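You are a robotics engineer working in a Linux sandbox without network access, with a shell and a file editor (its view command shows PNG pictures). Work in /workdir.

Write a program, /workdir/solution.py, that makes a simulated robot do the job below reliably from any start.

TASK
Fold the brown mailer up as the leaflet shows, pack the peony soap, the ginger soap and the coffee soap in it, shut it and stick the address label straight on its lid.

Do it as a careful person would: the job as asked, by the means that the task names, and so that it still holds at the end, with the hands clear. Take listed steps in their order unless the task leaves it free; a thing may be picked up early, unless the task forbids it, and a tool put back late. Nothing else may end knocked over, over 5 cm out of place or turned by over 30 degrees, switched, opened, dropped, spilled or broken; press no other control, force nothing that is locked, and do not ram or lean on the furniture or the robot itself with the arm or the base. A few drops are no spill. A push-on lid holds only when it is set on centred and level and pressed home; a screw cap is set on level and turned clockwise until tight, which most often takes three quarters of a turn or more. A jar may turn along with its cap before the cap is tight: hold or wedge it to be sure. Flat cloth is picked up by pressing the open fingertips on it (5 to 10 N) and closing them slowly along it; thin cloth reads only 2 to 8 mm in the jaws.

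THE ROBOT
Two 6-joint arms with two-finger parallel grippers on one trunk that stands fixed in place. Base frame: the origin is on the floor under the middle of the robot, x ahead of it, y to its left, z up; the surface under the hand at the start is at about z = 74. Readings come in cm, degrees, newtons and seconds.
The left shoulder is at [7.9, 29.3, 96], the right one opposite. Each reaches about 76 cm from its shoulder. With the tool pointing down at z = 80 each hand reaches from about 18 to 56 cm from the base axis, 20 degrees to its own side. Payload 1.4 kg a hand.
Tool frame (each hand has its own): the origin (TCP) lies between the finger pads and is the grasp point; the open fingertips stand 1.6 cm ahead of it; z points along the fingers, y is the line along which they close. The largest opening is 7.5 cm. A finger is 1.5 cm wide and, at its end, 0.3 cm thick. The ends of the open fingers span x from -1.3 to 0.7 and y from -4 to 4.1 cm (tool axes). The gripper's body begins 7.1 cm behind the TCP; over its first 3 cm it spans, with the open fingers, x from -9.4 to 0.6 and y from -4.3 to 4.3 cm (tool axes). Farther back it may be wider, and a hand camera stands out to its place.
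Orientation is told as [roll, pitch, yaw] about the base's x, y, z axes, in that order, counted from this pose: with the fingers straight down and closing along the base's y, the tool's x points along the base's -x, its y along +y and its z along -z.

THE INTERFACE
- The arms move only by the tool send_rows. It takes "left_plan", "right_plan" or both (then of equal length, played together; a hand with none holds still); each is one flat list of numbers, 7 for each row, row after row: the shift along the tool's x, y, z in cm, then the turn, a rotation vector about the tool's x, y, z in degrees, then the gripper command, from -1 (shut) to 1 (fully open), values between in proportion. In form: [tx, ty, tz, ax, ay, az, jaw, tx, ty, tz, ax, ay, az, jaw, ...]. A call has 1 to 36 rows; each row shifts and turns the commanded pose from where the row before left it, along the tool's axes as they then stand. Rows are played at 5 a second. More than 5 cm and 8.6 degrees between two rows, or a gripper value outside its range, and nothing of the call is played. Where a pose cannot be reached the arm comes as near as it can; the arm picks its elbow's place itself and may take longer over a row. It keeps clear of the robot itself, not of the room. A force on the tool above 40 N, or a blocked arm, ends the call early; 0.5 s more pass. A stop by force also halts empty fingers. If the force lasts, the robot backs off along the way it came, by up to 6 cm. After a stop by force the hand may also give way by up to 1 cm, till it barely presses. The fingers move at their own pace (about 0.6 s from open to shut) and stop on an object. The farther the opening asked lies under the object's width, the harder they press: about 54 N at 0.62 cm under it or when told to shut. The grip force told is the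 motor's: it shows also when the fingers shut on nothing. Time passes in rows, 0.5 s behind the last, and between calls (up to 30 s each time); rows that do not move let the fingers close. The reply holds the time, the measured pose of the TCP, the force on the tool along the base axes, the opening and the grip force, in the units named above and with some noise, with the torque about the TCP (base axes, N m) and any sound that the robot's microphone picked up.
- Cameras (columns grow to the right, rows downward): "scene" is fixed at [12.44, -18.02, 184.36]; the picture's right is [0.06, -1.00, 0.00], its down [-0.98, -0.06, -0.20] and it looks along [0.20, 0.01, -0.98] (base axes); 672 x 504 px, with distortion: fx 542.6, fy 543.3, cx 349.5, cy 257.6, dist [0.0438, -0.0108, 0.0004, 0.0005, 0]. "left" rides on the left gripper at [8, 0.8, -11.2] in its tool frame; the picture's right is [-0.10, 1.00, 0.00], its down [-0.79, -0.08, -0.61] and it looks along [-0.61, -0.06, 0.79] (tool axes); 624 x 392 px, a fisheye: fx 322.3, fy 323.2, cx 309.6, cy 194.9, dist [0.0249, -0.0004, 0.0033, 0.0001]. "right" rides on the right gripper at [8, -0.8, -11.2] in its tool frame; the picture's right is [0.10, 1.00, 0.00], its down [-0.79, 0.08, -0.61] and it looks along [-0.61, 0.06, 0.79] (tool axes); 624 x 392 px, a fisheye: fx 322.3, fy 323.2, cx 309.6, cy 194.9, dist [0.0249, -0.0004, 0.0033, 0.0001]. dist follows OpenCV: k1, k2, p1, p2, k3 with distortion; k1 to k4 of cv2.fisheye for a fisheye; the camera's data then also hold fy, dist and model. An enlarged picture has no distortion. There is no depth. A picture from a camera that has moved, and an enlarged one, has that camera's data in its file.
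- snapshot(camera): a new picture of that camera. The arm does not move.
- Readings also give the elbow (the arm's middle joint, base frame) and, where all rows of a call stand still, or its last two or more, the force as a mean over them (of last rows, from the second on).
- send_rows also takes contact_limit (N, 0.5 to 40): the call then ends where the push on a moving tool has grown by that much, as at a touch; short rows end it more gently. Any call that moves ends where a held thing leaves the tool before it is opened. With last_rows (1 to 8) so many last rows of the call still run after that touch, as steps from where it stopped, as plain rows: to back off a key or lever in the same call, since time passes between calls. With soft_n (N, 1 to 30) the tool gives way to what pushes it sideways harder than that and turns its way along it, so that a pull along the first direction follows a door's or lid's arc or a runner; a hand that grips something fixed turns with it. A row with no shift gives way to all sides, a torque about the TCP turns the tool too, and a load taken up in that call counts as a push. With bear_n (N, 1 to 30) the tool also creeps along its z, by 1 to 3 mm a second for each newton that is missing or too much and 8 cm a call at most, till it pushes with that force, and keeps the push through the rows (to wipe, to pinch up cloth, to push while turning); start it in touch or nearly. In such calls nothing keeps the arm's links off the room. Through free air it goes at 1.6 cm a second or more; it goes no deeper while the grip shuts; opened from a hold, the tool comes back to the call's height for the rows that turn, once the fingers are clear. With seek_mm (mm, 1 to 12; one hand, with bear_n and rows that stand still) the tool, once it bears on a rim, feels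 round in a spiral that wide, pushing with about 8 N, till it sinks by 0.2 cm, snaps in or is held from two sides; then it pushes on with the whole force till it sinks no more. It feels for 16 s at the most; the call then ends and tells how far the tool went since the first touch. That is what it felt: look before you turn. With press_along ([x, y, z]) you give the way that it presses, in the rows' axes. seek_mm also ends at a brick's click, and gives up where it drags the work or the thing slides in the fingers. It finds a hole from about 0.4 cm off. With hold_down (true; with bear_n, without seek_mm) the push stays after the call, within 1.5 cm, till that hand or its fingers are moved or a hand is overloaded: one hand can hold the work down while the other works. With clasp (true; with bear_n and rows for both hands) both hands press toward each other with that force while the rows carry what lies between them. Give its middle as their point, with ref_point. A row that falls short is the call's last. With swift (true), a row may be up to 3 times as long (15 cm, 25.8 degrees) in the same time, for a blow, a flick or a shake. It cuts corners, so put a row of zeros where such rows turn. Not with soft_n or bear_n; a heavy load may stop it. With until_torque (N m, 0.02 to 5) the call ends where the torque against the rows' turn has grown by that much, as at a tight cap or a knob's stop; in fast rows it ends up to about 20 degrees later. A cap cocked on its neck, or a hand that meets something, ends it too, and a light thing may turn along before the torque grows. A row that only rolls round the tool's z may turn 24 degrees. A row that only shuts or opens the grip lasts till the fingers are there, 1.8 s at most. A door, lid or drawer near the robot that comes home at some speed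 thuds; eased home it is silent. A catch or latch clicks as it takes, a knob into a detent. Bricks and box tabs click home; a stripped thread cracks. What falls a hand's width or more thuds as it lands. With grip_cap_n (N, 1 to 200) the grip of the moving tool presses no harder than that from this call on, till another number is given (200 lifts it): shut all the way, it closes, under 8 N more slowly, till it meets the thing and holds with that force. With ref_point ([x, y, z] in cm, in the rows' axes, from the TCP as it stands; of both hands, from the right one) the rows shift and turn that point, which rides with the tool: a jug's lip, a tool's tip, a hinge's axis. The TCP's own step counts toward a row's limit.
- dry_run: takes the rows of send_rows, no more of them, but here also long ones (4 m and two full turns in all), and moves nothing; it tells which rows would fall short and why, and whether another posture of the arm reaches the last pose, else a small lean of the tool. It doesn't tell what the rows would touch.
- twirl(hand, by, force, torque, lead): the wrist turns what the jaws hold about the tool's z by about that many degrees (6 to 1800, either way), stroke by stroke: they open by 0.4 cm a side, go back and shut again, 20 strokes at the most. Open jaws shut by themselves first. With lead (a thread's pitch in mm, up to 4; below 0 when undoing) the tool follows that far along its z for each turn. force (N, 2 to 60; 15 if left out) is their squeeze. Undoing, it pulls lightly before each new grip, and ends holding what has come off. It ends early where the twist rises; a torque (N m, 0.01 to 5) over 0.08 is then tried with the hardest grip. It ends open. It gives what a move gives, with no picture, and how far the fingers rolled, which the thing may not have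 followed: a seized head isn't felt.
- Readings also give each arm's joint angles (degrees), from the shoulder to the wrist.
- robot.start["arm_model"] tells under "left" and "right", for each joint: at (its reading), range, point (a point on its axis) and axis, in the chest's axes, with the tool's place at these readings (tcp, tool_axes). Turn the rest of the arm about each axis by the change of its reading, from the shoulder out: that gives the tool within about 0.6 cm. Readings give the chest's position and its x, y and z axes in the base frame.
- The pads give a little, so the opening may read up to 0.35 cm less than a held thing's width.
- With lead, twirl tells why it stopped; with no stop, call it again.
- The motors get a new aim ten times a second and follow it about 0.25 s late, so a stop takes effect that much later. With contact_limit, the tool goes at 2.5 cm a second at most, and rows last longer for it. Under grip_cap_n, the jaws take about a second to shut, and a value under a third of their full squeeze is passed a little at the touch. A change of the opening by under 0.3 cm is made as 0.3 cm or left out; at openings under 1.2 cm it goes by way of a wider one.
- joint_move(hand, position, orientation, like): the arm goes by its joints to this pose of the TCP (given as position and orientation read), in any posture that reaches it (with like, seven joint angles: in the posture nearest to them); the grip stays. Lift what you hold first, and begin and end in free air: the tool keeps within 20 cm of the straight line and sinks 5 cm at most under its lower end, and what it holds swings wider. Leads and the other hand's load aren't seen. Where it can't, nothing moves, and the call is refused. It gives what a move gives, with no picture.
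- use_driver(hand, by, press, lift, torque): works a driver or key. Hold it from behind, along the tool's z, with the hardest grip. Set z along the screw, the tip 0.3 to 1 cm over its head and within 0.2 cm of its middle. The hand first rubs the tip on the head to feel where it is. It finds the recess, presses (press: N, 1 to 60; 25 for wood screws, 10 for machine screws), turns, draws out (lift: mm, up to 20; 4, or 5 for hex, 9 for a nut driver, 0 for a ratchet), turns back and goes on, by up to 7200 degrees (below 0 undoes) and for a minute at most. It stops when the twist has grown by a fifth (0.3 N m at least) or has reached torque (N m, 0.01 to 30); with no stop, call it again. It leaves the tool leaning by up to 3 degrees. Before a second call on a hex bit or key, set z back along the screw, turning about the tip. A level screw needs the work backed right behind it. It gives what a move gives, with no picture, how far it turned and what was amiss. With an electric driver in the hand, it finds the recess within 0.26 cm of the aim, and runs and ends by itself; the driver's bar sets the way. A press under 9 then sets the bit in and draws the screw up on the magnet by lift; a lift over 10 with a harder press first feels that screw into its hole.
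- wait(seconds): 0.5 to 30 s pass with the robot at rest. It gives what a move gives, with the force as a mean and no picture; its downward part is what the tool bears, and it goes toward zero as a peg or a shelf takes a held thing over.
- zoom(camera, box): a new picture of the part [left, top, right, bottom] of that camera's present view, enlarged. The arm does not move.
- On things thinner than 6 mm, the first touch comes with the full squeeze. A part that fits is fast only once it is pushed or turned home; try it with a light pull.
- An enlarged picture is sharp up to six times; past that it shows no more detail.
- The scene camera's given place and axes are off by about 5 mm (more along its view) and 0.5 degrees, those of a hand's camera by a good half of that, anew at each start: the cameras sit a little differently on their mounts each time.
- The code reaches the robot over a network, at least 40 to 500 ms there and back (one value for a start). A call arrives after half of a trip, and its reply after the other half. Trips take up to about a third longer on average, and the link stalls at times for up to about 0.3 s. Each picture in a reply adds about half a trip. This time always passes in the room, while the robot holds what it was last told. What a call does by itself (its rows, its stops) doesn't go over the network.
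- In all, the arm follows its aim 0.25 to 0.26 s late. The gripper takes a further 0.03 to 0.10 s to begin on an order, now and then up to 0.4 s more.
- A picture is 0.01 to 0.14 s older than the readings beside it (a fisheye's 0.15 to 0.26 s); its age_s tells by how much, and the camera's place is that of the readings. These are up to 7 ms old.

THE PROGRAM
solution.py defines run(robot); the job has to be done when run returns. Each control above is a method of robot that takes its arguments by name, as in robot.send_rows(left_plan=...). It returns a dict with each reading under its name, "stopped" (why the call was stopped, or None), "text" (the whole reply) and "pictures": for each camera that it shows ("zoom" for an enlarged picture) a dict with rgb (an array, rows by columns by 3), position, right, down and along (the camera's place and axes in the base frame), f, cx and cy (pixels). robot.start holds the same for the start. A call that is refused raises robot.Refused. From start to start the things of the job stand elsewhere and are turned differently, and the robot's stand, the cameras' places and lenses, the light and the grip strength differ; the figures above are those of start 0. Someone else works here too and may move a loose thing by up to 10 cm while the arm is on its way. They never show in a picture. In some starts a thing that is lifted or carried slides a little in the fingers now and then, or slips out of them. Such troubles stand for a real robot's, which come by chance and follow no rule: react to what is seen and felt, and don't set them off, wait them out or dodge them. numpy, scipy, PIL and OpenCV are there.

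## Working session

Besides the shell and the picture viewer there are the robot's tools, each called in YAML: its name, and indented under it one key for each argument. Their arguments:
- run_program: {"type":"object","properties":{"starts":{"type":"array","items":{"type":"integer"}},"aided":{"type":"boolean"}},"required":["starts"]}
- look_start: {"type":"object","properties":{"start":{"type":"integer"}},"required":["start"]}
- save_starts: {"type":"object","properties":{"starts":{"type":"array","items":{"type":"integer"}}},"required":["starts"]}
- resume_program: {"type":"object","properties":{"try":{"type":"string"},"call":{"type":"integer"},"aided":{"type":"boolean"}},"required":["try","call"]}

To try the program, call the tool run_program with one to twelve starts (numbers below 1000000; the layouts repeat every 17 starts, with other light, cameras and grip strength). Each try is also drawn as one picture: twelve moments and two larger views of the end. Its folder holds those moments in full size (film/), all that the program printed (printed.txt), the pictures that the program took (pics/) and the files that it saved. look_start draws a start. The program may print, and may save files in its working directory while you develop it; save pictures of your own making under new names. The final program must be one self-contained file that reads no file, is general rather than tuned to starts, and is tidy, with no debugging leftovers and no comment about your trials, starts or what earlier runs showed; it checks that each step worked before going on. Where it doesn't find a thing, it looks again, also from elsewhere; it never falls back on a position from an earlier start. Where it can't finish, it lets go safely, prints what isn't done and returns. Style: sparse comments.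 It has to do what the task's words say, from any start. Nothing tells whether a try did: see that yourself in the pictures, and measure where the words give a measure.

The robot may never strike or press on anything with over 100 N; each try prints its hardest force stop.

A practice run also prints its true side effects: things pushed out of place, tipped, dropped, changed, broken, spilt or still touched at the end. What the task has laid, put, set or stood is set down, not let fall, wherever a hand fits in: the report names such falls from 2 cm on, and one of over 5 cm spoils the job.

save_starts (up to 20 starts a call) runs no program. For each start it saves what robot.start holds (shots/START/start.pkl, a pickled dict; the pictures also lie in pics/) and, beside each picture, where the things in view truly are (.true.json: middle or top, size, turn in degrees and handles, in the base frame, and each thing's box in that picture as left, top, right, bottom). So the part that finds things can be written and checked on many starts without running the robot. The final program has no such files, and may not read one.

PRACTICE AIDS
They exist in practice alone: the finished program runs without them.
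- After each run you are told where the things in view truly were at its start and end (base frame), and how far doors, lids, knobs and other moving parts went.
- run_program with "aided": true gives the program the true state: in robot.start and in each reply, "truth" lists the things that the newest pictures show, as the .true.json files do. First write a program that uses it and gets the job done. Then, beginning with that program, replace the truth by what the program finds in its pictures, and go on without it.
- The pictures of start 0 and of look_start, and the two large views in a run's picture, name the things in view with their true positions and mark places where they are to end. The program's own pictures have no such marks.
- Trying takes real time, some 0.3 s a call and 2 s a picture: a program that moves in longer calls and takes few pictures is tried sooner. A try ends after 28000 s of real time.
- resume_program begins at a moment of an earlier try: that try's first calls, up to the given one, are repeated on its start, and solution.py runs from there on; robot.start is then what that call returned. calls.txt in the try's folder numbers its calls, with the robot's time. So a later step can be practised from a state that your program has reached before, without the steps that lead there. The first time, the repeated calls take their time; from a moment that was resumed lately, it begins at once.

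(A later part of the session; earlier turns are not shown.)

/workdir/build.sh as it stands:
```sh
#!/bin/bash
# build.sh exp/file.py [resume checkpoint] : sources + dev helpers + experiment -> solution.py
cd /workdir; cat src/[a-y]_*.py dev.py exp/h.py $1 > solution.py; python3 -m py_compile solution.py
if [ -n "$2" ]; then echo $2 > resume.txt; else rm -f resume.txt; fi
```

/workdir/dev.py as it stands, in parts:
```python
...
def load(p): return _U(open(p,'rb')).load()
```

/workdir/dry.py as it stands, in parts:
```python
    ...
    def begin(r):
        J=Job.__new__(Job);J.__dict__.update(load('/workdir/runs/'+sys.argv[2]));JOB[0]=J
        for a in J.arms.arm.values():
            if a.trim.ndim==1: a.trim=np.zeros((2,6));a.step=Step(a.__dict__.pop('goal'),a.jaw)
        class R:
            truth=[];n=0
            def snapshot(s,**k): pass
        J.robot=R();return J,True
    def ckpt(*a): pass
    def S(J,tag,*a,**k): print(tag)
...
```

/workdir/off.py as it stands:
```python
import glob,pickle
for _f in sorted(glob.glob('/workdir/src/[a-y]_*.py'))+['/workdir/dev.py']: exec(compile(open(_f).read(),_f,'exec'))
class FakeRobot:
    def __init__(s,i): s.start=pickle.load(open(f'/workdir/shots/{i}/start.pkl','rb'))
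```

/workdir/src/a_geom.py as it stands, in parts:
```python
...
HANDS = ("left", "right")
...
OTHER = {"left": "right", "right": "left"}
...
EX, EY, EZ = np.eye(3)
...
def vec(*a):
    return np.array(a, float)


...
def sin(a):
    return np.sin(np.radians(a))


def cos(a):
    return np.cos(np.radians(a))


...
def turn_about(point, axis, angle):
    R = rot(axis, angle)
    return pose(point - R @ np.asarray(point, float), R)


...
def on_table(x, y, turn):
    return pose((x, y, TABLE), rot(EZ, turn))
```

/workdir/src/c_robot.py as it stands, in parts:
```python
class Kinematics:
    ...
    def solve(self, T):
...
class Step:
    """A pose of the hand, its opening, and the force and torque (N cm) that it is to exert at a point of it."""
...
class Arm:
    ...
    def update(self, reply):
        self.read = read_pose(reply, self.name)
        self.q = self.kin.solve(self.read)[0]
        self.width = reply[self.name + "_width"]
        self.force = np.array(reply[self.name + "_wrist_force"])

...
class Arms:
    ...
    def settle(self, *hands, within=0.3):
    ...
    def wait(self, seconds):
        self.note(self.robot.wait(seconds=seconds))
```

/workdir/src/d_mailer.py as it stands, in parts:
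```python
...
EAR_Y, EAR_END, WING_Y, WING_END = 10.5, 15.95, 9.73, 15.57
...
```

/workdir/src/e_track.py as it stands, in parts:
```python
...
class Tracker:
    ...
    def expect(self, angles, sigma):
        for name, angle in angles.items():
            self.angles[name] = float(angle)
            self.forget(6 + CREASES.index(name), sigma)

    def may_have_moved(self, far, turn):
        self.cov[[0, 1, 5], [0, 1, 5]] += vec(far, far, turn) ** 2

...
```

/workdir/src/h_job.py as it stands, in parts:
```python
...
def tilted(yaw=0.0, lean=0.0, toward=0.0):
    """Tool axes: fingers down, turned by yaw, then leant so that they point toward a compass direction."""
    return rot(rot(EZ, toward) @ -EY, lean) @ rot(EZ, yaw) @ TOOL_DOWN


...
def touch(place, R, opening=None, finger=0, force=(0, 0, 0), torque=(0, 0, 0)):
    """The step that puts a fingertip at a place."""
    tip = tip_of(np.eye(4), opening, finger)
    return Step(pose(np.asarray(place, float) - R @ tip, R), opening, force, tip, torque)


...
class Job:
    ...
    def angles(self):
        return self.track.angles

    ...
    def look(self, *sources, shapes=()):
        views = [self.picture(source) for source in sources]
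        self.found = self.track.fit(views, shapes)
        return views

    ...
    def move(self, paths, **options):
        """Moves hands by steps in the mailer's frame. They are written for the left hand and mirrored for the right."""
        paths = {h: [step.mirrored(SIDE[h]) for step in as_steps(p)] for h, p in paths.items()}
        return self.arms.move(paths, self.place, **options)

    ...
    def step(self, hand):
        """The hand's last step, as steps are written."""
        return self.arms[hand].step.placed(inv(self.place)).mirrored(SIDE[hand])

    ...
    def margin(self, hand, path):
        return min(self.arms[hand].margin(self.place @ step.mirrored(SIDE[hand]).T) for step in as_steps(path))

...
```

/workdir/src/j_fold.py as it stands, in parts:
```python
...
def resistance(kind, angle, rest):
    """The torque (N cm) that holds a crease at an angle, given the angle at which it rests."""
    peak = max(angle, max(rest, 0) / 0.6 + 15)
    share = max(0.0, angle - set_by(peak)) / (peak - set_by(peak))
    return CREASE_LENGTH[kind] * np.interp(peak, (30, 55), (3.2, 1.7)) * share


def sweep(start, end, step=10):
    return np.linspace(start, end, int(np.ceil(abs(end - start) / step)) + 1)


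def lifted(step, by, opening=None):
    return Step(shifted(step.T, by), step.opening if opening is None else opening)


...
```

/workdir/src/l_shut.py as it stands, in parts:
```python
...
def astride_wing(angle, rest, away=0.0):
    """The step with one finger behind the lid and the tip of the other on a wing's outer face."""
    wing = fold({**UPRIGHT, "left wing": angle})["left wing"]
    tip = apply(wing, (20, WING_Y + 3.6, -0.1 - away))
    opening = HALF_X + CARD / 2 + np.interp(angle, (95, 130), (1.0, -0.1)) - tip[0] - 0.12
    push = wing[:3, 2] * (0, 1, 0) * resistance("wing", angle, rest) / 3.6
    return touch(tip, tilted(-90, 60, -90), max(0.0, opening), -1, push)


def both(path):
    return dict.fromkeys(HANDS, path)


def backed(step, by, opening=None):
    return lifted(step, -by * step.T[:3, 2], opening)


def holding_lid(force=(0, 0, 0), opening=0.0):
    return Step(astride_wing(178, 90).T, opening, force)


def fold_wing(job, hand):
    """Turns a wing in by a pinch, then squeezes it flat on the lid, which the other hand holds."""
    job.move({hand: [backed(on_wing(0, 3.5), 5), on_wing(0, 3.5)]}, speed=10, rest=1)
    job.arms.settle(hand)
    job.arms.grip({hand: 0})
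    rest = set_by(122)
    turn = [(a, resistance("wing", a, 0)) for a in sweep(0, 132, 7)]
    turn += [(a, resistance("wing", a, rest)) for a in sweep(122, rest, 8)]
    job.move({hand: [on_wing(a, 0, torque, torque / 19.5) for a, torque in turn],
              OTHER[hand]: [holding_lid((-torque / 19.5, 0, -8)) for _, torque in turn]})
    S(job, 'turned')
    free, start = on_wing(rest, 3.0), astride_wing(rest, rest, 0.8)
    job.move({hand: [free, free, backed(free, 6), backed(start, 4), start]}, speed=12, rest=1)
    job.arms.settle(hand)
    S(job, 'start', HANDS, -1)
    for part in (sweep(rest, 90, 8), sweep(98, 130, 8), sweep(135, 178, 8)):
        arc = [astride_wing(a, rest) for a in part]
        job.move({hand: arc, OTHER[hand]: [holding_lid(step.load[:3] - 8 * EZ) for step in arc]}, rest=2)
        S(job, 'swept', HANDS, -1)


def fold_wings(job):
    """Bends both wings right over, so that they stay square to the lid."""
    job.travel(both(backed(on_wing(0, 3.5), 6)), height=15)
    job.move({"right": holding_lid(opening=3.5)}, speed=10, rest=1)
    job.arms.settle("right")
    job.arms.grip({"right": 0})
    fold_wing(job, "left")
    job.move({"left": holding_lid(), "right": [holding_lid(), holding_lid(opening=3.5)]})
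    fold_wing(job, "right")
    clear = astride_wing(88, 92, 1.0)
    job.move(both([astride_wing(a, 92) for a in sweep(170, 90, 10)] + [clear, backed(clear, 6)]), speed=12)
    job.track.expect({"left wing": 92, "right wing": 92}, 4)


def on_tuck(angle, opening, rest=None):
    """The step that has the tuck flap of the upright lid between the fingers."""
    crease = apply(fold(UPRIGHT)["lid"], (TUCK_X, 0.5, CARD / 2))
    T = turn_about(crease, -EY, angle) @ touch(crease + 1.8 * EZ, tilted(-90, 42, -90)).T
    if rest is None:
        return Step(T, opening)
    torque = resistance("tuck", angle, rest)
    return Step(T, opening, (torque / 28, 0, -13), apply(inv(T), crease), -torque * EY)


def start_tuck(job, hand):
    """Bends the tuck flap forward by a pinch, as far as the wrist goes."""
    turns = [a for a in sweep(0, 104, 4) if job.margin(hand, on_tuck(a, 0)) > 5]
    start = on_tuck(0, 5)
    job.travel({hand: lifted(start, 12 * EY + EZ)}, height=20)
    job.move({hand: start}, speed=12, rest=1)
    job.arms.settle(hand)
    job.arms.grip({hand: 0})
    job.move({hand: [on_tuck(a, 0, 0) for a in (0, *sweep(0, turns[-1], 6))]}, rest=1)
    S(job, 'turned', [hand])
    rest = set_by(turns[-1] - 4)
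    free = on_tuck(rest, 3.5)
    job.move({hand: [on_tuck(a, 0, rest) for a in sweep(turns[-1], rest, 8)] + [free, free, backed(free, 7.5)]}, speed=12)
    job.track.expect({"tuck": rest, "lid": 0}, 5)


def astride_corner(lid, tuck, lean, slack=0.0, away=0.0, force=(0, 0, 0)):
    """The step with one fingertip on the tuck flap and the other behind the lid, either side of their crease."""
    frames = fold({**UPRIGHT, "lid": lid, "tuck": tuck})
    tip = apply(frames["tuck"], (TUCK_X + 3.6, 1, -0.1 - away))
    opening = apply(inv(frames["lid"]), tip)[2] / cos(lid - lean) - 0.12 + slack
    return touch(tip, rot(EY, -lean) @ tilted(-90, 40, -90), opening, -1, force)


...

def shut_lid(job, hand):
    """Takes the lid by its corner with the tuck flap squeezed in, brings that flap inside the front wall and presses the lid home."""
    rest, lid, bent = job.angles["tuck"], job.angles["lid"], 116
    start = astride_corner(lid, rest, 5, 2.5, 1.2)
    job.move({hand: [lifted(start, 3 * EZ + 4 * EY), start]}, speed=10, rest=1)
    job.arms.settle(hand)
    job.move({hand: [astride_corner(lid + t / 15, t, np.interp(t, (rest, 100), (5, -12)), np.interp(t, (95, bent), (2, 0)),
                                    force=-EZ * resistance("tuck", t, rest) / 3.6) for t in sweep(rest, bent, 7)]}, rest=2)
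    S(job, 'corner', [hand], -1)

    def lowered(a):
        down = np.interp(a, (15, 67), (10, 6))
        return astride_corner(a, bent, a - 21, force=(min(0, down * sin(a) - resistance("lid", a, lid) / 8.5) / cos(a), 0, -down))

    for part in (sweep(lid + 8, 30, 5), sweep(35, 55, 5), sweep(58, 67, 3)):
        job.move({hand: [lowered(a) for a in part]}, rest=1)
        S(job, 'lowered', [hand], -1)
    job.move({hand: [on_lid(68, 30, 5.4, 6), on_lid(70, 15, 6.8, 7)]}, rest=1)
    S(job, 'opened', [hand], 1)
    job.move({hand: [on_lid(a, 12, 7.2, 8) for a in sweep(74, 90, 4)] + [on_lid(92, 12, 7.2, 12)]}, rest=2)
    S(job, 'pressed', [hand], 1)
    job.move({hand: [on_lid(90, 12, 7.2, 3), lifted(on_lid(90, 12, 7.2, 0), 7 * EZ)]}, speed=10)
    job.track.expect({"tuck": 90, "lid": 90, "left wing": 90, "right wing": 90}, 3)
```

```bash
cd /workdir && cat > /tmp/a.py <<'EOF'
exec(open('/workdir/off.py').read())
J=Job.__new__(Job);J.__dict__.update(load('runs/062_start10/ck_wings.pkl'));A=J.arms['left'];K=A.kin
def info(T):
    q,s=K.solve(T);return K.margin(T),q
print('side posture: lean, tip z; margin at Ytip 6 / 13 / 18')
for x,y,th in ((39,0,0),(43,0,0),(47,0,0),(39,2,-4),(43,2,-4),(43,-2,4)):
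    P=on_table(x,y,th);out=[]
    for lean in (60,66,72,78,85):
        out.append(f'{lean}:'+'/'.join('%.0f'%K.margin(P@touch((5,Y,12+(Y-6)/np.tan(np.radians(lean))),tilted(-90,lean,-90)).T) for Y in (6,13,18)))
    print(x,y,th,*out)
print('tuck turn')
for x,y,th in ((39,0,0),(43,0,0),(47,0,0),(43,2,-4)):
    P=on_table(x,y,th)
    for lean,Y in ((42,.5),(55,4),(65,5),(75,6),(85,6)):
        crease=vec(5.9,Y,18.4);out=[]
        for a in (0,30,60,80,100,110):
            T=P@turn_about(crease,-EY,a)@touch(crease+2*EZ,tilted(-90,lean,-90)).T;m,q=info(T)
            out.append(f'{a}:m{m:.0f}[{q[2]:.0f} {q[3]:.0f} {q[4]:.0f} {q[5]:.0f}]')
        print(x,y,th,lean,*out)
EOF
python3 /tmp/a.py
```

```text
side posture: lean, tip z; margin at Ytip 6 / 13 / 18
39 0 0 60:31/28/22 66:25/22/18 72:20/16/10 78:14/10/-4 85:9/3/-32
43 0 0 60:31/28/17 66:25/22/17 72:19/16/11 78:13/10/-1 85:8/3/-30
47 0 0 60:30/28/10 66:24/22/11 72:19/16/8 78:13/10/-2 85:7/3/-32
39 2 -4 60:29/26/7 66:23/21/4 72:17/13/-6 78:11/1/-20 85:4/-28/-43
43 2 -4 60:29/21/1 66:23/20/-1 72:17/13/-8 78:10/2/-20 85:3/-27/-43
43 -2 4 60:34/30/28 66:28/24/22 72:23/18/16 78:18/12/10 85:14/5/3
tuck turn
39 0 0 42 0:m36[73 52 54 -54] 30:m60[112 10 71 -58] 60:m35[140 -36 87 -70] 80:m13[149 -75 93 -83] 100:m-161[145 249 93 -97] 110:m-149[139 237 90 -104]
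39 0 0 55 0:m37[89 41 39 -58] 30:m49[122 0 51 -63] 60:m28[147 -44 62 -74] 80:m7[155 -81 66 -84] 100:m-157[151 245 66 -96] 110:m-146[146 234 64 -101]
39 0 0 65 0:m27[97 30 29 -58] 30:m35[126 -8 37 -64] 60:m28[147 -50 45 -75] 80:m5[153 -83 47 -85] 100:m-160[150 248 47 -95] 110:m-150[146 238 46 -100]
39 0 0 75 0:m17[105 16 19 -53] 30:m22[128 -18 24 -62] 60:m27[145 -56 29 -75] 80:m5[149 -83 30 -85] 100:m-166[147 254 30 -95] 110:m-157[144 245 30 -100]
39 0 0 85 0:m8[117 -23 10 -29] 30:m11[131 -43 13 -49] 60:m14[141 -66 16 -69] 80:m5[143 -83 16 -83] 100:m-9[142 -97 16 -97] 110:m-15[140 -103 16 -104]
43 0 0 42 0:m27[55 61 53 -57] 30:m57[103 13 68 -61] 60:m43[132 -34 82 -72] 80:m17[141 -71 88 -84] 100:m-17[138 -105 88 -96] 110:m-155[132 243 86 -103]
43 0 0 55 0:m37[74 48 39 -61] 30:m47[113 4 49 -65] 60:m37[138 -42 58 -75] 80:m12[146 -76 62 -85] 100:m-165[143 253 62 -95] 110:m-154[138 242 61 -100]
43 0 0 65 0:m26[84 37 28 -60] 30:m34[116 -4 36 -66] 60:m37[138 -46 42 -76] 80:m11[144 -77 45 -85] 100:m-16[142 -104 45 -95] 110:m-158[137 246 44 -99]
43 0 0 75 0:m16[92 23 18 -56] 30:m21[118 -13 23 -64] 60:m25[135 -51 27 -76] 80:m12[140 -76 28 -85] 100:m-11[138 -99 28 -95] 110:m-164[135 252 28 -100]
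43 0 0 85 0:m8[105 -16 10 -31] 30:m10[120 -37 12 -50] 60:m12[131 -60 14 -70] 80:m12[133 -76 15 -83] 100:m-2[132 -90 15 -97] 110:m-8[130 -96 15 -104]
47 0 0 42 0:m-6[14 81 52 -59] 30:m55[93 17 66 -63] 60:m45[124 -32 79 -73] 80:m21[133 -67 84 -84] 100:m-10[131 -98 84 -96] 110:m-162[125 250 82 -102]
47 0 0 55 0:m29[55 57 38 -63] 30:m45[102 8 47 -67] 60:m42[129 -38 56 -76] 80:m17[137 -71 59 -85] 100:m-12[135 -100 59 -95] 110:m-162[129 250 58 -99]
47 0 0 65 0:m26[67 46 28 -62] 30:m33[105 1 35 -67] 60:m38[128 -42 40 -77] 80:m17[135 -71 42 -86] 100:m-9[133 -97 42 -94] 110:m-166[128 254 42 -99]
47 0 0 75 0:m16[77 32 18 -58] 30:m20[107 -8 22 -65] 60:m24[125 -45 26 -77] 80:m18[130 -70 27 -85] 100:m-4[128 -92 27 -95] 110:m-12[125 -100 26 -99]
47 0 0 85 0:m7[92 -8 9 -33] 30:m10[109 -30 12 -52] 60:m11[120 -54 13 -71] 80:m12[123 -70 14 -84] 100:m5[122 -83 14 -97] 110:m-1[120 -89 14 -103]
43 2 -4 42 0:m21[52 67 51 -64] 30:m52[104 16 63 -66] 60:m40[135 -34 75 -75] 80:m15[144 -73 79 -85] 100:m-165[141 253 79 -95] 110:m-152[135 240 77 -100]
43 2 -4 55 0:m30[67 58 37 -70] 30:m41[110 10 43 -72] 60:m37[138 -39 50 -79] 80:m13[146 -75 52 -86] 100:m-164[143 252 52 -94] 110:m-152[138 240 51 -97]
43 2 -4 65 0:m24[74 53 26 -73] 30:m28[111 7 30 -75] 60:m32[136 -41 34 -81] 80:m14[143 -74 35 -87] 100:m-16[140 -104 35 -93] 110:m-157[135 245 35 -96]
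43 2 -4 75 0:m13[78 49 15 -76] 30:m16[110 4 18 -78] 60:m17[131 -41 19 -83] 80:m16[137 -72 20 -87] 100:m-11[135 -99 20 -93] 110:m-162[131 250 20 -95]
43 2 -4 85 0:m3[86 33 5 -68] 30:m4[111 -7 6 -72] 60:m5[126 -45 7 -80] 80:m5[130 -70 7 -87] 100:m-4[128 -92 7 -93] 110:m-13[125 -101 7 -97]
```

```bash
cd /workdir && python3 - <<'EOF'
s=open('src/l_shut.py').read()
s=s.replace("(20, WING_Y + 3.6, -0.1 - away)","(17.2, WING_Y + 3.3, -0.1 - away)").replace('resistance("wing", angle, rest) / 3.6','resistance("wing", angle, rest) / 3.6').replace("touch(tip, tilted(-90, 60, -90), max","touch(tip, tilted(-90, 68, -90), max")
s=s.replace('''    clear = astride_wing(88, 92, 1.0)
    job.move(both([astride_wing(a, 92) for a in sweep(170, 90, 10)] + [clear, backed(clear, 6)]), speed=12)
    job.track.expect({"left wing": 92, "right wing": 92}, 4)
''','''    job.move({"right": holding_lid(-8 * EZ), "left": off_wing()}, speed=12)
    job.track.expect({"left wing": 96, "right wing": 172}, 4)


def off_wing():
    clear = astride_wing(88, 92, 1.0)
    return [astride_wing(a, 92) for a in sweep(170, 90, 10)] + [clear, lifted(clear, 3 * EY + 6 * EZ)]
''')
s=s.replace("[free, free, backed(free, 6), backed(start, 4), start]","[free, free, backed(free, 6), lifted(start, 2 * EY + 3 * EZ), start]")
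s=s.replace("(torque / 28, 0, -13)","(0, 0, -4)").replace("[a for a in sweep(0, 104, 4) if job.margin(hand, on_tuck(a, 0)) > 5]","[a for a in sweep(0, 80, 2) if job.margin(hand, on_tuck(a, 0)) > 15]")
a=s.index('def shut_lid'); b=s.index('    def lowered(a)')
s=s[:a]+'''def shut_lid(job, hand):
    """Takes the lid by its corner with the tuck flap squeezed in, brings that flap inside the front wall and presses the lid home."""
    rest, lid, bent = job.angles["tuck"], job.angles["lid"], 116
    start = astride_corner(lid, rest, 5, 2.5, 1.4)
    job.move({hand: [lifted(start, 3 * EZ + 4 * EY), start]}, speed=10, rest=1)
    job.arms.settle(hand)
    S(job, 'start', [hand], -1)
    for part in np.array_split(sweep(rest, bent, 5), 5):
        arc = [astride_corner(lid + t / 30, t, np.interp(t, (rest, 100), (5, -12)), np.interp(t, (95, bent), (2, 0)),
                              force=vec(-cos(min(t, 90)), 0, -sin(t)) * resistance("tuck", t, rest) / 4.2) for t in part]
        job.move({hand: arc, OTHER[hand]: [holding_lid((-step.load[0], 0, -4)) for step in arc]}, rest=1)
        S(job, f't{part[-1]:.0f}', HANDS, -1)
    job.move({OTHER[hand]: off_wing()}, speed=12)
    S(job, 'corner', [hand], -1)
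    ckpt(job, 'corner')

'''+s[b:]
open('src/l_shut.py','w').write(s)
EOF
cat > exp/e33.py <<'EOF'
def run(robot):
    J,resumed=begin(robot)
    fold_wings(J);ckpt(J,'wings')
    start_tuck(J,'left')
    J.robot.snapshot(camera='scene')
    shut_lid(J,'left')
    J.arms.wait(2);J.track.may_have_moved(1,3);J.look(*HANDS);S(J,'shut',[])
    ckpt(J,'shut')
EOF
python3 dry.py exp/e33.py 059_start10/ck_box.pkl 2>&1 | sed -E 's/ [A-Za-z]+\/(root|tip)[AB]:[-0-9.]+//g' | tr '\n' ';' | tr -s ' '; ./build.sh exp/e33.py 059_start10/ck_box.pkl
```

```text
 l n12 m10 | r n12 m35 ; r n7 m29 rw/body:-1.1 ; r n1 m29 rw/body:-1.1 ; l n5 m13 ; l n1 m26 ; l n30 m26 | r n30 m29 rw/body:-1.1 ;turned; l n17 m8 ;start; l n7 m18 | r n7 m29 rw/body:-1.1 ;swept; l n7 m19 lw/body:-0.2 | r n7 m29 rw/body:-1.1 ;swept; l n9 m19 lw/body:-1.1 | r n9 m29 rw/body:-1.1 ;swept; l n2 m19 lw/body:-1.1 | r n2 m29 rw/body:-1.1 ; r n10 m29 rw/body:0.3 ; r n1 m37 ; r n30 m18 | l n30 m19 lw/body:-1.1 ;turned; r n17 m23 ;start; r n7 m25 | l n7 m19 lw/body:-1.1 ;swept; r n7 m26 rw/body:-0.2 | l n7 m19 lw/body:-1.1 ;swept; r n9 m28 rw/body:-1.1 | l n9 m19 lw/body:-1.1 ;swept; r n13 m29 rw/body:-1.1 | l n13 m7 lw/body:-1.1 ; l n8 m1!! ; l n6 m14 ; l n1 m25 ; l n17 m16 ;turned; l n13 m16 ; l n8 m14 ;start; l n5 m24 | r n5 m29 ;t51; l n5 m20 | r n5 m29 ;t71; l n4 m16 | r n4 m29 ;t86; l n4 m13 T/body:0.4 | r n4 m29 ;t101; l n4 m14 T/body:-0.2 | r n4 m29 ;t116; r n13 m23 ;corner; l n7 m16 T/body:-1.5 ;lowered; l n6 m33 ;lowered; l n5 m22 ;lowered; l n5 m27 ;opened; l n8 m42 ;pressed; l n5 m42 ;shut;
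```

```bash
cd /workdir && python3 - <<'EOF'
s=open('src/l_shut.py').read()
s=s.replace('''def holding_lid(force=(0, 0, 0), opening=0.0):
    return Step(astride_wing(178, 90).T, opening, force)
''','''def holding(job, hand, force=(0, 0, 0)):
    """The step in which a hand stays shut where it is and exerts a force."""
    return Step(job.step(hand).T, 0, force)
''')
s=s.replace("holding_lid((-torque / 19.5, 0, -8))","holding(job, OTHER[hand], (-torque / 19.5, 0, -8))")
s=s.replace("holding_lid(step.load[:3] - 8 * EZ)","holding(job, OTHER[hand], step.load[:3] - 8 * EZ)")
s=s.replace('job.move({"right": holding_lid(opening=3.5)}, speed=10, rest=1)','''across = lifted(astride_wing(178, 178), 1.8 * EY, 3.5)
    job.move({"right": across}, speed=10, rest=1)''')
s=s.replace('job.move({"left": holding_lid(), "right": [holding_lid(), holding_lid(opening=3.5)]})','job.move({"left": holding(job, "left"), "right": [holding(job, "right"), across]})')
s=s.replace('holding_lid(-8 * EZ)','holding(job, "right", -8 * EZ)')
s=s.replace("holding_lid((-step.load[0], 0, -4))","holding(job, OTHER[hand], (-step.load[0], 0, -4))")
s=s.replace("lifted(clear, 3 * EY + 6 * EZ)]","lifted(clear, 2 * EY + 2 * EZ), touch((3, 14, 19), tilted(-90, 48, -90), 5)]")
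s=s.replace("lifted(start, 12 * EY + EZ)}, height=20","lifted(start, 12 * EY + EZ)}, height=18")
open('src/l_shut.py','w').write(s)
EOF
python3 dry.py exp/e33.py 059_start10/ck_box.pkl 2>&1 | sed -E 's/ [A-Za-z]+\/(root|tip)[AB]:[-0-9.]+//g' | tr '\n' ';' | tr -s ' '; ./build.sh exp/e33.py 059_start10/ck_box.pkl
```

```text
 l n12 m10 | r n12 m35 ; r n6 m27 rw/body:0.2 ; r n1 m27 rw/body:0.2 ; l n5 m13 ; l n1 m26 ; l n30 m26 | r n30 m27 rw/body:0.2 ;turned; l n17 m8 ;start; l n7 m18 | r n7 m27 rw/body:0.2 ;swept; l n7 m19 lw/body:-0.2 | r n7 m27 rw/body:0.2 ;swept; l n9 m19 lw/body:-1.1 | r n9 m27 rw/body:0.2 ;swept; l n2 m19 lw/body:-1.1 | r n2 m27 rw/body:0.2 ; r n9 m28 ; r n1 m37 ; r n30 m18 | l n30 m19 lw/body:-1.1 ;turned; r n17 m23 ;start; r n7 m25 | l n7 m19 lw/body:-1.1 ;swept; r n7 m26 rw/body:-0.2 | l n7 m19 lw/body:-1.1 ;swept; r n9 m28 rw/body:-1.1 | l n9 m19 lw/body:-1.1 ;swept; r n15 m29 rw/body:-1.1 | l n15 m11 lw/body:-1.1 ; l n5 m10 ; l n6 m14 ; l n1 m25 ; l n17 m16 ;turned; l n13 m16 ; l n8 m14 ;start; l n5 m24 | r n5 m29 ;t51; l n5 m20 | r n5 m29 ;t71; l n4 m16 | r n4 m29 ;t86; l n4 m13 T/body:0.4 | r n4 m29 ;t101; l n4 m14 T/body:-0.2 | r n4 m29 ;t116; r n15 m23 ;corner; l n7 m16 T/body:-1.5 ;lowered; l n6 m33 ;lowered; l n5 m22 ;lowered; l n5 m27 ;opened; l n8 m42 ;pressed; l n5 m42 ;shut;
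```

resume_program:
  try: "059_start10"
  call: 196
  aided: true

```text
start 10: the program ran to its end; ended at 475 s after 51 calls; force stops 0; side effects: none; picture: runs/065_start10/film.png
truly, at the start (base frame, cm): brown mailer middle [37.3, -3.3, 74.1], turned -107.0 degrees; peony soap middle [35.1, 31.4, 75.0], turned -165.0 degrees; brown mailer inside top [37.7, -3.4, 74.3], turned -107.0 degrees; ginger soap middle [59.8, 26.1, 75.0], turned -124.0 degrees; coffee soap middle [49.0, 29.2, 75.0], turned -1.0 degrees; address label middle [38.6, -40.0, 81.6], turned -86.0 degrees; brown mailer right outer wall middle [33.2, -16.9, 74.1], turned to -0.0 degrees (shut 90.0, open 0.0); brown mailer front wall middle [28.4, -0.6, 74.1], turned to 0.0 degrees (shut 90.0, open 0.0); brown mailer right front ear middle [24.7, -13.2, 74.1], turned to -0.0 degrees (shut 90.0, open 0.0); brown mailer right wall top middle [32.1, -20.5, 74.1], turned to 0.0 degrees (shut 90.0, open 0.0); brown mailer back wall middle [46.2, -6.0, 74.1], turned to -0.0 degrees (shut 90.0, open 0.0); brown mailer right back ear middle [42.3, -18.5, 74.1], turned to 0.0 degrees (shut 90.0, open 0.0); brown mailer right inner wall middle [31.0, -24.0, 74.1], turned to 0.0 degrees (shut 90.0, open 0.0); brown mailer left front ear middle [32.3, 11.9, 74.1], turned to -0.0 degrees (shut 90.0, open 0.0); brown mailer left outer wall middle [41.4, 10.3, 74.1], turned to -0.0 degrees (shut 90.0, open 0.0); brown mailer right lid wing middle [51.4, -20.3, 74.1], turned to 0.0 degrees (shut 90.0, open 0.0)
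truly, at the end (base frame, cm): brown mailer middle [45.6, 10.9, 74.1], turned -73.0 degrees; peony soap middle [35.1, 31.4, 75.0], turned -165.0 degrees; brown mailer inside top [46.0, 11.0, 74.3], turned -73.0 degrees; ginger soap middle [59.8, 26.1, 75.0], turned -124.0 degrees; address label middle [38.6, -40.0, 81.6], turned -86.0 degrees; brown mailer tuck flap middle [41.0, 9.5, 90.3], turned to 34.0 degrees (shut 90.0, open 0.0); brown mailer front wall middle [39.9, 9.2, 77.5], turned to 90.1 degrees (shut 90.0, open 0.0); brown mailer lid middle [47.5, 11.5, 85.3], turned to 40.5 degrees (shut 90.0, open 0.0); brown mailer right lid wing middle [48.5, 1.6, 83.6], turned to 88.0 degrees (shut 90.0, open 0.0); brown mailer right wall top middle [48.7, 0.8, 80.9], turned to 93.8 degrees (shut 90.0, open 0.0); brown mailer left lid wing middle [43.0, 19.7, 83.6], turned to 103.0 degrees (shut 90.0, open 0.0); brown mailer right inner wall middle [48.6, 1.2, 77.6], turned to 85.6 degrees (shut 90.0, open 0.0); brown mailer right outer wall middle [48.8, 0.5, 77.6], turned to 89.6 degrees (shut 90.0, open 0.0); brown mailer left inner wall middle [42.6, 20.6, 77.7], turned to 97.6 degrees (shut 90.0, open 0.0); brown mailer back wall middle [51.2, 12.6, 77.6], turned to 91.0 degrees (shut 90.0, open 0.0); label feeder middle [43.9, -39.6, 77.7], turned -86.0 degrees
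truly, parts that move: brown mailer right outer wall turns from 90 (shut) to 0 (open) degrees: -0 at the start, -0 to 89.7 on the way, 89.6 at the end; brown mailer front wall turns from 90 (shut) to 0 (open) degrees: 0 at the start, 0 to 90.1 on the way, 90.1 at the end; brown mailer right front ear turns from 90 (shut) to 0 (open) degrees: -0 at the start, -0 to -0 on the way, -0 at the end; brown mailer right wall top turns from 90 (shut) to 0 (open) degrees: 0 at the start, 0 to 94.9 on the way, 93.8 at the end; brown mailer back wall turns from 90 (shut) to 0 (open) degrees: -0 at the start, -0 to 91.1 on the way, 91 at the end; brown mailer right back ear turns from 90 (shut) to 0 (open) degrees: 0 at the start, 0 to 0 on the way, 0 at the end; brown mailer right inner wall turns from 90 (shut) to 0 (open) degrees: 0 at the start, 0 to 93.4 on the way, 85.6 at the end; brown mailer left front ear turns from 90 (shut) to 0 (open) degrees: -0 at the start, -0 to 89.5 on the way, 89.5 at the end
0. 0.4 -0.8][1. 2. 2.] x[-2. 0. 3.] w0.2 g60 M[-0.1 -0.8] 2 B90 L-1 rw67 
start l[ 5.3 6.2 11.4] e[-0.1 -0.3 -0. ][ 0. 0. -1.] x[ 1. 1. -8.] w0.6 g43 r[ 2.8 12.2 11. ] e[-0.5 0.1 -0.5][ 1. 1. -1.] x[ 2. -1. 3.] w3.6 M[ 0. -0.8] 2 tilt1 z74.2  
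swept l[ 5.3 6.1 11.5] e[-0.1 -0.3 0. ][-0. 0. -1.] x[ 1. -2. -7.] w0.6 g43 r[ 2.2 10.4 10.6] e[-0.5 0.4 -0.9][ 1. 1. -0.] x[ 1. -4. 1.] w4.2 M[ 0. -0.8] 2 tilt1 z74.2 rw94 
swept l[ 5.4 6.4 11.5] e[-0. -0.1 0. ][-0. 0. -0.] x[ 1. -3. -8.] w0.6 g44 r[3.6 9.8 9.2] e[ 0.4 2. -2.3][5. 3. 3.] x[ 1. -12. -1.] w2.6 M[ 0. -0.6] 2 tilt1 z74.3 L1 rw99 
swept l[ 5.6 7.4 11.4] e[ 0.2 0.9 -0. ][0. 1. 1.] x[ 1. -3. -10.] w0.6 g43 r[6.2 9.2 8.6] e[ 0.6 2.8 -2.8][6. 3. 4.] x[ 1. -8. 1.] w0.2 M[0.2 0.3] 3 tilt1 z74.3  
== wings call 224
turned l[ 3.7 0.5 18.1] e[-0.4 0. -0.6][-0. 1. -1.] x[ 1. 0. -2.] w0.2 g60 M[0.5 1.9] -1 F90 lw103 L5 rw65 T74 
start l[ 4.9 1.2 22. ] e[-0.1 0.2 -0.2][ 0. 0. -0.] x[ 0. -1. -2.] w3.5 M[0.4 1.9] -1 L1 T36 
t51 l[ 1.9 1. 20.3] e[-0.8 0. -0.4][ 1. 3. -0.] x[-0. -0. -2.] w4.8 r[6.2 8. 8.9] e[ 0.5 1.6 -2.5][5. 1. 2.] x[ 1. -2. 1.] w0.0 g46 M[-1.5 1.7] 22 L6 T39 
t71 l[ 0.8 0.8 19.2] e[-1.3 -0.2 -0.4][ 1. 3. -1.] x[ 0. 1. -4.] w5.3 r[6.4 8. 9. ] e[ 0.7 1.5 -2.4][5. 1. 2.] x[ 1. -1. 1.] w0.0 g46 M[-1.6 1.7] 22 L12 T50 
t86 l[ 0.5 0.7 18.8] e[-1.2 -0.3 0.2][ 0. 3. -0.] x[ 1. 1. -6.] w5.6 r[4.7 7.7 8.4] e[-1. 1.3 -3. ][5. 4. 2.] x[ 0. -1. 2.] w0.0 g46 M[-1.7 1.7] 22 T60 
t101 l[ 0.3 0.6 18.6] e[-1.3 -0.4 0.9][-1. 3. -0.] x[ 2. -0. -9.] w5.2 g3 r[4.3 7.8 8.3] e[-1.4 1.3 -3.2][5. 5. 1.] x[ 0. -1. 2.] w0.0 g46 M[-1.7 1.7] 22 L14 rw69 T63 
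t116 l[ 0.3 0.5 18.4] e[-1.6 -0.5 1.6][-2. 4. 0.] x[ 2. -1. -10.] w3.5 g2 r[4.2 7.7 8.3] e[-1.4 1.3 -3.2][5. 5. 1.] x[ 0. -1. 2.] w0.0 g46 M[-1.3 1.9] 21 L16 rw72 T66 
corner l[-0. 0.3 18.2] e[-1.9 -0.7 1.5][-2. 4. 0.] x[ 2. -0. -10.] w3.5 g2 M[-1.3 1.9] 21 L18 rw79 
== corner call 238
lowered l[-7.2 3.1 11. ] e[-5.2 2.1 -3. ][ 6. 12. -0.] x[ 1. -1. -5.] w3.5 M[-1.7 6.5] 19 L68 ri86 rt95 rw88 T38 
lowered l[-7.9 3.1 6.6] e[-3.6 2.1 -3.4][5. 9. 0.] x[ 3. -2. -4.] w3.5 M[-0.4 6.8] 19 L84 
lowered l[-8.2 3.3 3.8] e[-3.5 2.3 -4. ][6. 9. 0.] x[ 3. -2. -3.] w3.5 M[4.8 8.4] 21 L51 
opened l[-5. 3.5 6.4] e[-3.2 2.5 -3.5][5. 8. 2.] x[-0. -0. -0.] w6.8 M[6. 8.7] 22 L47 
pressed l[-8.2 5.3 1.6] e[-5.9 4.3 -5.2][ 9. 13. 2.] x[ 1. -1. -3.] w7.1 M[6. 8.7] 22  
  look247  [ 13 281] [39.47  3.15] -4.9 T90/34 L90/40 rt90/94 lw90/103 ri90/86 li90/98
shut M[5.4 8.2] 22 L40 T34 
== shut call 247
```

```bash
cd /workdir && sed -i 's/np.interp(angle, (95, 130), (1.0, -0.1))/np.interp(angle, (118, 150), (1.4, -0.1))/; s/(17.2, WING_Y + 3.3, -0.1 - away)/(17.6, WING_Y + 3.4, -0.1 - away)/' src/l_shut.py && cat > exp/e33.py <<'EOF'
def run(robot):
    J,resumed=begin(robot)
    fold_wings(J);ckpt(J,'wings')
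    if J.arms['right'].width<.45: return
    start_tuck(J,'left')
    J.robot.snapshot(camera='scene')
    shut_lid(J,'left')
    J.arms.wait(2);J.track.may_have_moved(1,3);J.look(*HANDS);S(J,'shut',[])
    ckpt(J,'shut')
EOF
./build.sh exp/e33.py 059_start10/ck_box.pkl
```

```text
(no output)
```

resume_program:
  try: "059_start10"
  call: 196
  aided: true

```text
start 10: the program ran to its end; ended at 476 s after 54 calls; force stops 0; side effects: none; picture: runs/066_start10/film.png
truly, at the start (base frame, cm): brown mailer middle [37.3, -3.3, 74.1], turned -107.0 degrees; peony soap middle [35.1, 31.4, 75.0], turned -165.0 degrees; brown mailer inside top [37.7, -3.4, 74.3], turned -107.0 degrees; ginger soap middle [59.8, 26.1, 75.0], turned -124.0 degrees; coffee soap middle [49.0, 29.2, 75.0], turned -1.0 degrees; address label middle [38.6, -40.0, 81.6], turned -86.0 degrees; brown mailer right outer wall middle [33.2, -16.9, 74.1], turned to -0.0 degrees (shut 90.0, open 0.0); brown mailer front wall middle [28.4, -0.6, 74.1], turned to 0.0 degrees (shut 90.0, open 0.0); brown mailer right front ear middle [24.7, -13.2, 74.1], turned to -0.0 degrees (shut 90.0, open 0.0); brown mailer right wall top middle [32.1, -20.5, 74.1], turned to 0.0 degrees (shut 90.0, open 0.0); brown mailer back wall middle [46.2, -6.0, 74.1], turned to -0.0 degrees (shut 90.0, open 0.0); brown mailer right back ear middle [42.3, -18.5, 74.1], turned to 0.0 degrees (shut 90.0, open 0.0); brown mailer right inner wall middle [31.0, -24.0, 74.1], turned to 0.0 degrees (shut 90.0, open 0.0); brown mailer left front ear middle [32.3, 11.9, 74.1], turned to -0.0 degrees (shut 90.0, open 0.0); brown mailer left outer wall middle [41.4, 10.3, 74.1], turned to -0.0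 degrees (shut 90.0, open 0.0); brown mailer right lid wing middle [51.4, -20.3, 74.1], turned to 0.0 degrees (shut 90.0, open 0.0)
truly, at the end (base frame, cm): brown mailer middle [39.5, 2.8, 74.1], turned -98.0 degrees; brown mailer inside top [39.8, 2.8, 74.3], turned -98.0 degrees; ginger soap middle [59.8, 26.1, 75.0], turned -124.0 degrees; coffee soap middle [49.0, 29.2, 75.0], turned -1.0 degrees; address label middle [38.6, -40.0, 81.6], turned -86.0 degrees; brown mailer tuck flap middle [33.1, 3.7, 86.8], turned to 54.2 degrees (shut 90.0, open 0.0); brown mailer lid middle [40.6, 2.7, 84.4], turned to 52.6 degrees (shut 90.0, open 0.0); brown mailer front wall middle [33.7, 3.6, 77.5], turned to 91.0 degrees (shut 90.0, open 0.0); brown mailer left lid wing middle [40.4, 11.9, 82.4], turned to 103.0 degrees (shut 90.0, open 0.0); brown mailer right lid wing middle [37.9, -6.1, 82.4], turned to 103.1 degrees (shut 90.0, open 0.0); brown mailer left wall top middle [40.9, 13.3, 81.0], turned to 81.9 degrees (shut 90.0, open 0.0); brown mailer right wall top middle [38.0, -7.6, 81.0], turned to 86.9 degrees (shut 90.0, open 0.0); brown mailer left front ear middle [37.7, 13.7, 77.4], turned to 89.5 degrees (shut 90.0, open 0.0); brown mailer left inner wall middle [40.8, 12.9, 77.7], turned to 97.4 degrees (shut 90.0, open 0.0); brown mailer left outer wall middle [40.9, 13.6, 77.6], turned to 89.7 degrees (shut 90.0, open 0.0); brown mailer back wall middle [45.2, 2.0, 77.6], turned to 91.1 degrees (shut 90.0, open 0.0)
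truly, parts that move: brown mailer right outer wall turns from 90 (shut) to 0 (open) degrees: -0 at the start, -0 to 89.6 on the way, 89.6 at the end; brown mailer front wall turns from 90 (shut) to 0 (open) degrees: 0 at the start, 0 to 91.1 on the way, 91 at the end; brown mailer right front ear turns from 90 (shut) to 0 (open) degrees: -0 at the start, -0 to -0 on the way, -0 at the end; brown mailer right wall top turns from 90 (shut) to 0 (open) degrees: 0 at the start, 0 to 87.4 on the way, 86.9 at the end; brown mailer back wall turns from 90 (shut) to 0 (open) degrees: -0 at the start, -0 to 91.1 on the way, 91.1 at the end; brown mailer right back ear turns from 90 (shut) to 0 (open) degrees: 0 at the start, 0 to 0 on the way, 0 at the end; brown mailer right inner wall turns from 90 (shut) to 0 (open) degrees: 0 at the start, 0 to 92.3 on the way, 92.3 at the end; brown mailer left front ear turns from 90 (shut) to 0 (open) degrees: -0 at the start, -0 to 89.5 on the way, 89.5 at the end
art l[ 5.2 5.9 11.9] e[-0.2 -0.4 0.1][-0. 0. -1.] x[ 1. 1. -8.] w0.7 g53 r[ 2.9 12.3 11.4] e[-0.4 0.1 -0.5][ 1. 1. -0.] x[ 2. -0. 3.] w4.0 M[ 0. -0.8] 2 tilt1 z74.2 rw65 
swept l[ 5.2 5.9 12. ] e[-0.1 -0.4 0.2][-1. 0. -1.] x[ 1. -2. -8.] w0.7 g53 r[ 1.7 10.1 11.1] e[-0.8 0.1 -0.7][ 1. 1. -1.] x[ 2. -3. 1.] w4.7 M[ 0. -0.8] 2 tilt1 z74.2 rw97 
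swept l[ 5.2 5.9 12. ] e[-0.1 -0.4 0.2][-1. 0. -1.] x[ 1. -2. -7.] w0.7 g53 r[ 2.8 7.4 11.3] e[-0.4 -0.4 -0.6][ 0. 1. -1.] x[ 1. -3. 2.] w3.6 M[ 0. -0.8] 2 tilt1 z74.3 rw134 
swept l[ 5.1 6.1 11.9] e[-0.2 -0.2 0.1][-0. 0. -1.] x[ 1. 1. -8.] w0.7 g53 r[ 5.3 7. 11.2] e[-0. 0.6 -0.6][ 1. 1. -0.] x[ 1. -2. -0.] w0.6 g51 M[-0.1 -0.5] 1 tilt1 z74.2 rw172 
== wings call 224
turned l[ 4. 0.7 18.1] e[-0.1 0.2 -0.6][-0. 2. 0.] x[-1. 1. -2.] w0.2 g60 M[-0.1 -0.3] -0 B91 F90 lw104 T78 
start l[ 5.5 0.7 22.6] e[ 0.6 -0.3 0.4][-0. -1. -0.] x[0. 1. 1.] w3.5 M[-0. -0.3] -0 T39 
t51 l[ 2.7 1. 20.5] e[-0.1 0. -0.2][ 1. 0. -0.] x[-2. -0. -1.] w4.7 r[ 5.3 6.9 11. ] e[-0.1 0.5 -0.8][ 1. -0. -1.] x[ 3. -2. -4.] w0.6 g50 M[-0. -0.3] -0 tilt1 z74.3 L1 T63 
t71 l[ 1.9 1. 18.8] e[-0.2 0. -0.8][ 1. 1. -1.] x[-1. 1. -3.] w5.2 r[ 5.5 7. 11. ] e[ 0.1 0.6 -0.8][ 1. -1. -1.] x[ 3. -2. -4.] w0.6 g50 M[-0. -0.3] -0 tilt2 z74.3 T89 
t86 l[ 2. 1. 17.6] e[ 0.2 0. -1. ][ 1. -0. -1.] x[-0. 1. -3.] w5.5 r[ 5.3 6.8 11.1] e[-0.1 0.5 -0.7][ 0. -0. -1.] x[ 1. -2. -5.] w0.6 g50 M[-0. -0.2] -0 tilt1 z74.2 T106 
t101 l[ 2.1 1.1 17.6] e[ 0.4 0.1 -0.1][ 0. -1. -0.] x[ 0. -0. -6.] w5.2 r[ 5.3 6.8 11.1] e[-0.1 0.4 -0.7][ 0. 0. -1.] x[ 0. -2. -5.] w0.6 g50 M[ 0.1 -0.2] -0 tilt1 z74.2  
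t116 l[ 2.4 1.2 17.4] e[0.6 0.2 0.6][-0. -2. 0.] x[-1. -1. -8.] w3.6 g4 r[ 5.1 6.7 11.1] e[-0.3 0.4 -0.7][ 0. 0. -1.] x[ 0. -2. -5.] w0.6 g50 M[-0. -0.1] -1 T113 
corner l[ 1.8 1.1 17. ] e[-0. 0.1 0.2][ 1. -1. -0.] x[ 0. -0. -5.] w3.6 M[0.3 0.1] -2 L6 rw104 
== corner call 241
lowered l[-7. 2.9 11.2] e[-4.9 1.9 -2.8][ 5. 11. -1.] x[ 1. -1. -4.] w3.6 g2 M[-1.6 1.3] -2 L62 T79 
lowered l[-7.8 3.2 6.7] e[-3.4 2.2 -3.2][5. 9. 0.] x[ 4. -3. -8.] w3.6 M[-1.1 1.4] -2 L81 T72 
lowered l[-7. 2.3 5.3] e[-2.2 1.3 -2.4][ 3. 5. -0.] x[ 4. -2. -7.] w3.6 M[0.2 0.9] -4 F91 L84 T70 
opened l[-3.1 2.2 7.8] e[-1.4 1.2 -2. ][3. 4. 1.] x[-3. 2. 2.] w6.8 M[-0.2 1.1] -3 T63 
pressed l[-2.5 1.7 6.9] e[-0.2 0.7 0.2][ 1. -0. 1.] x[ 2. -3. -16.] w7.3 M[0.8 0.2] -3 L87 T43 
  look250  [ 94 317] [39.33  2.86] -7.7 T90/54 L92/53 lw90/103 rw90/103 lt90/82 rt90/87 li90/97
shut M[ 0.2 -0. ] -0 L53 T54 
== shut call 250
```

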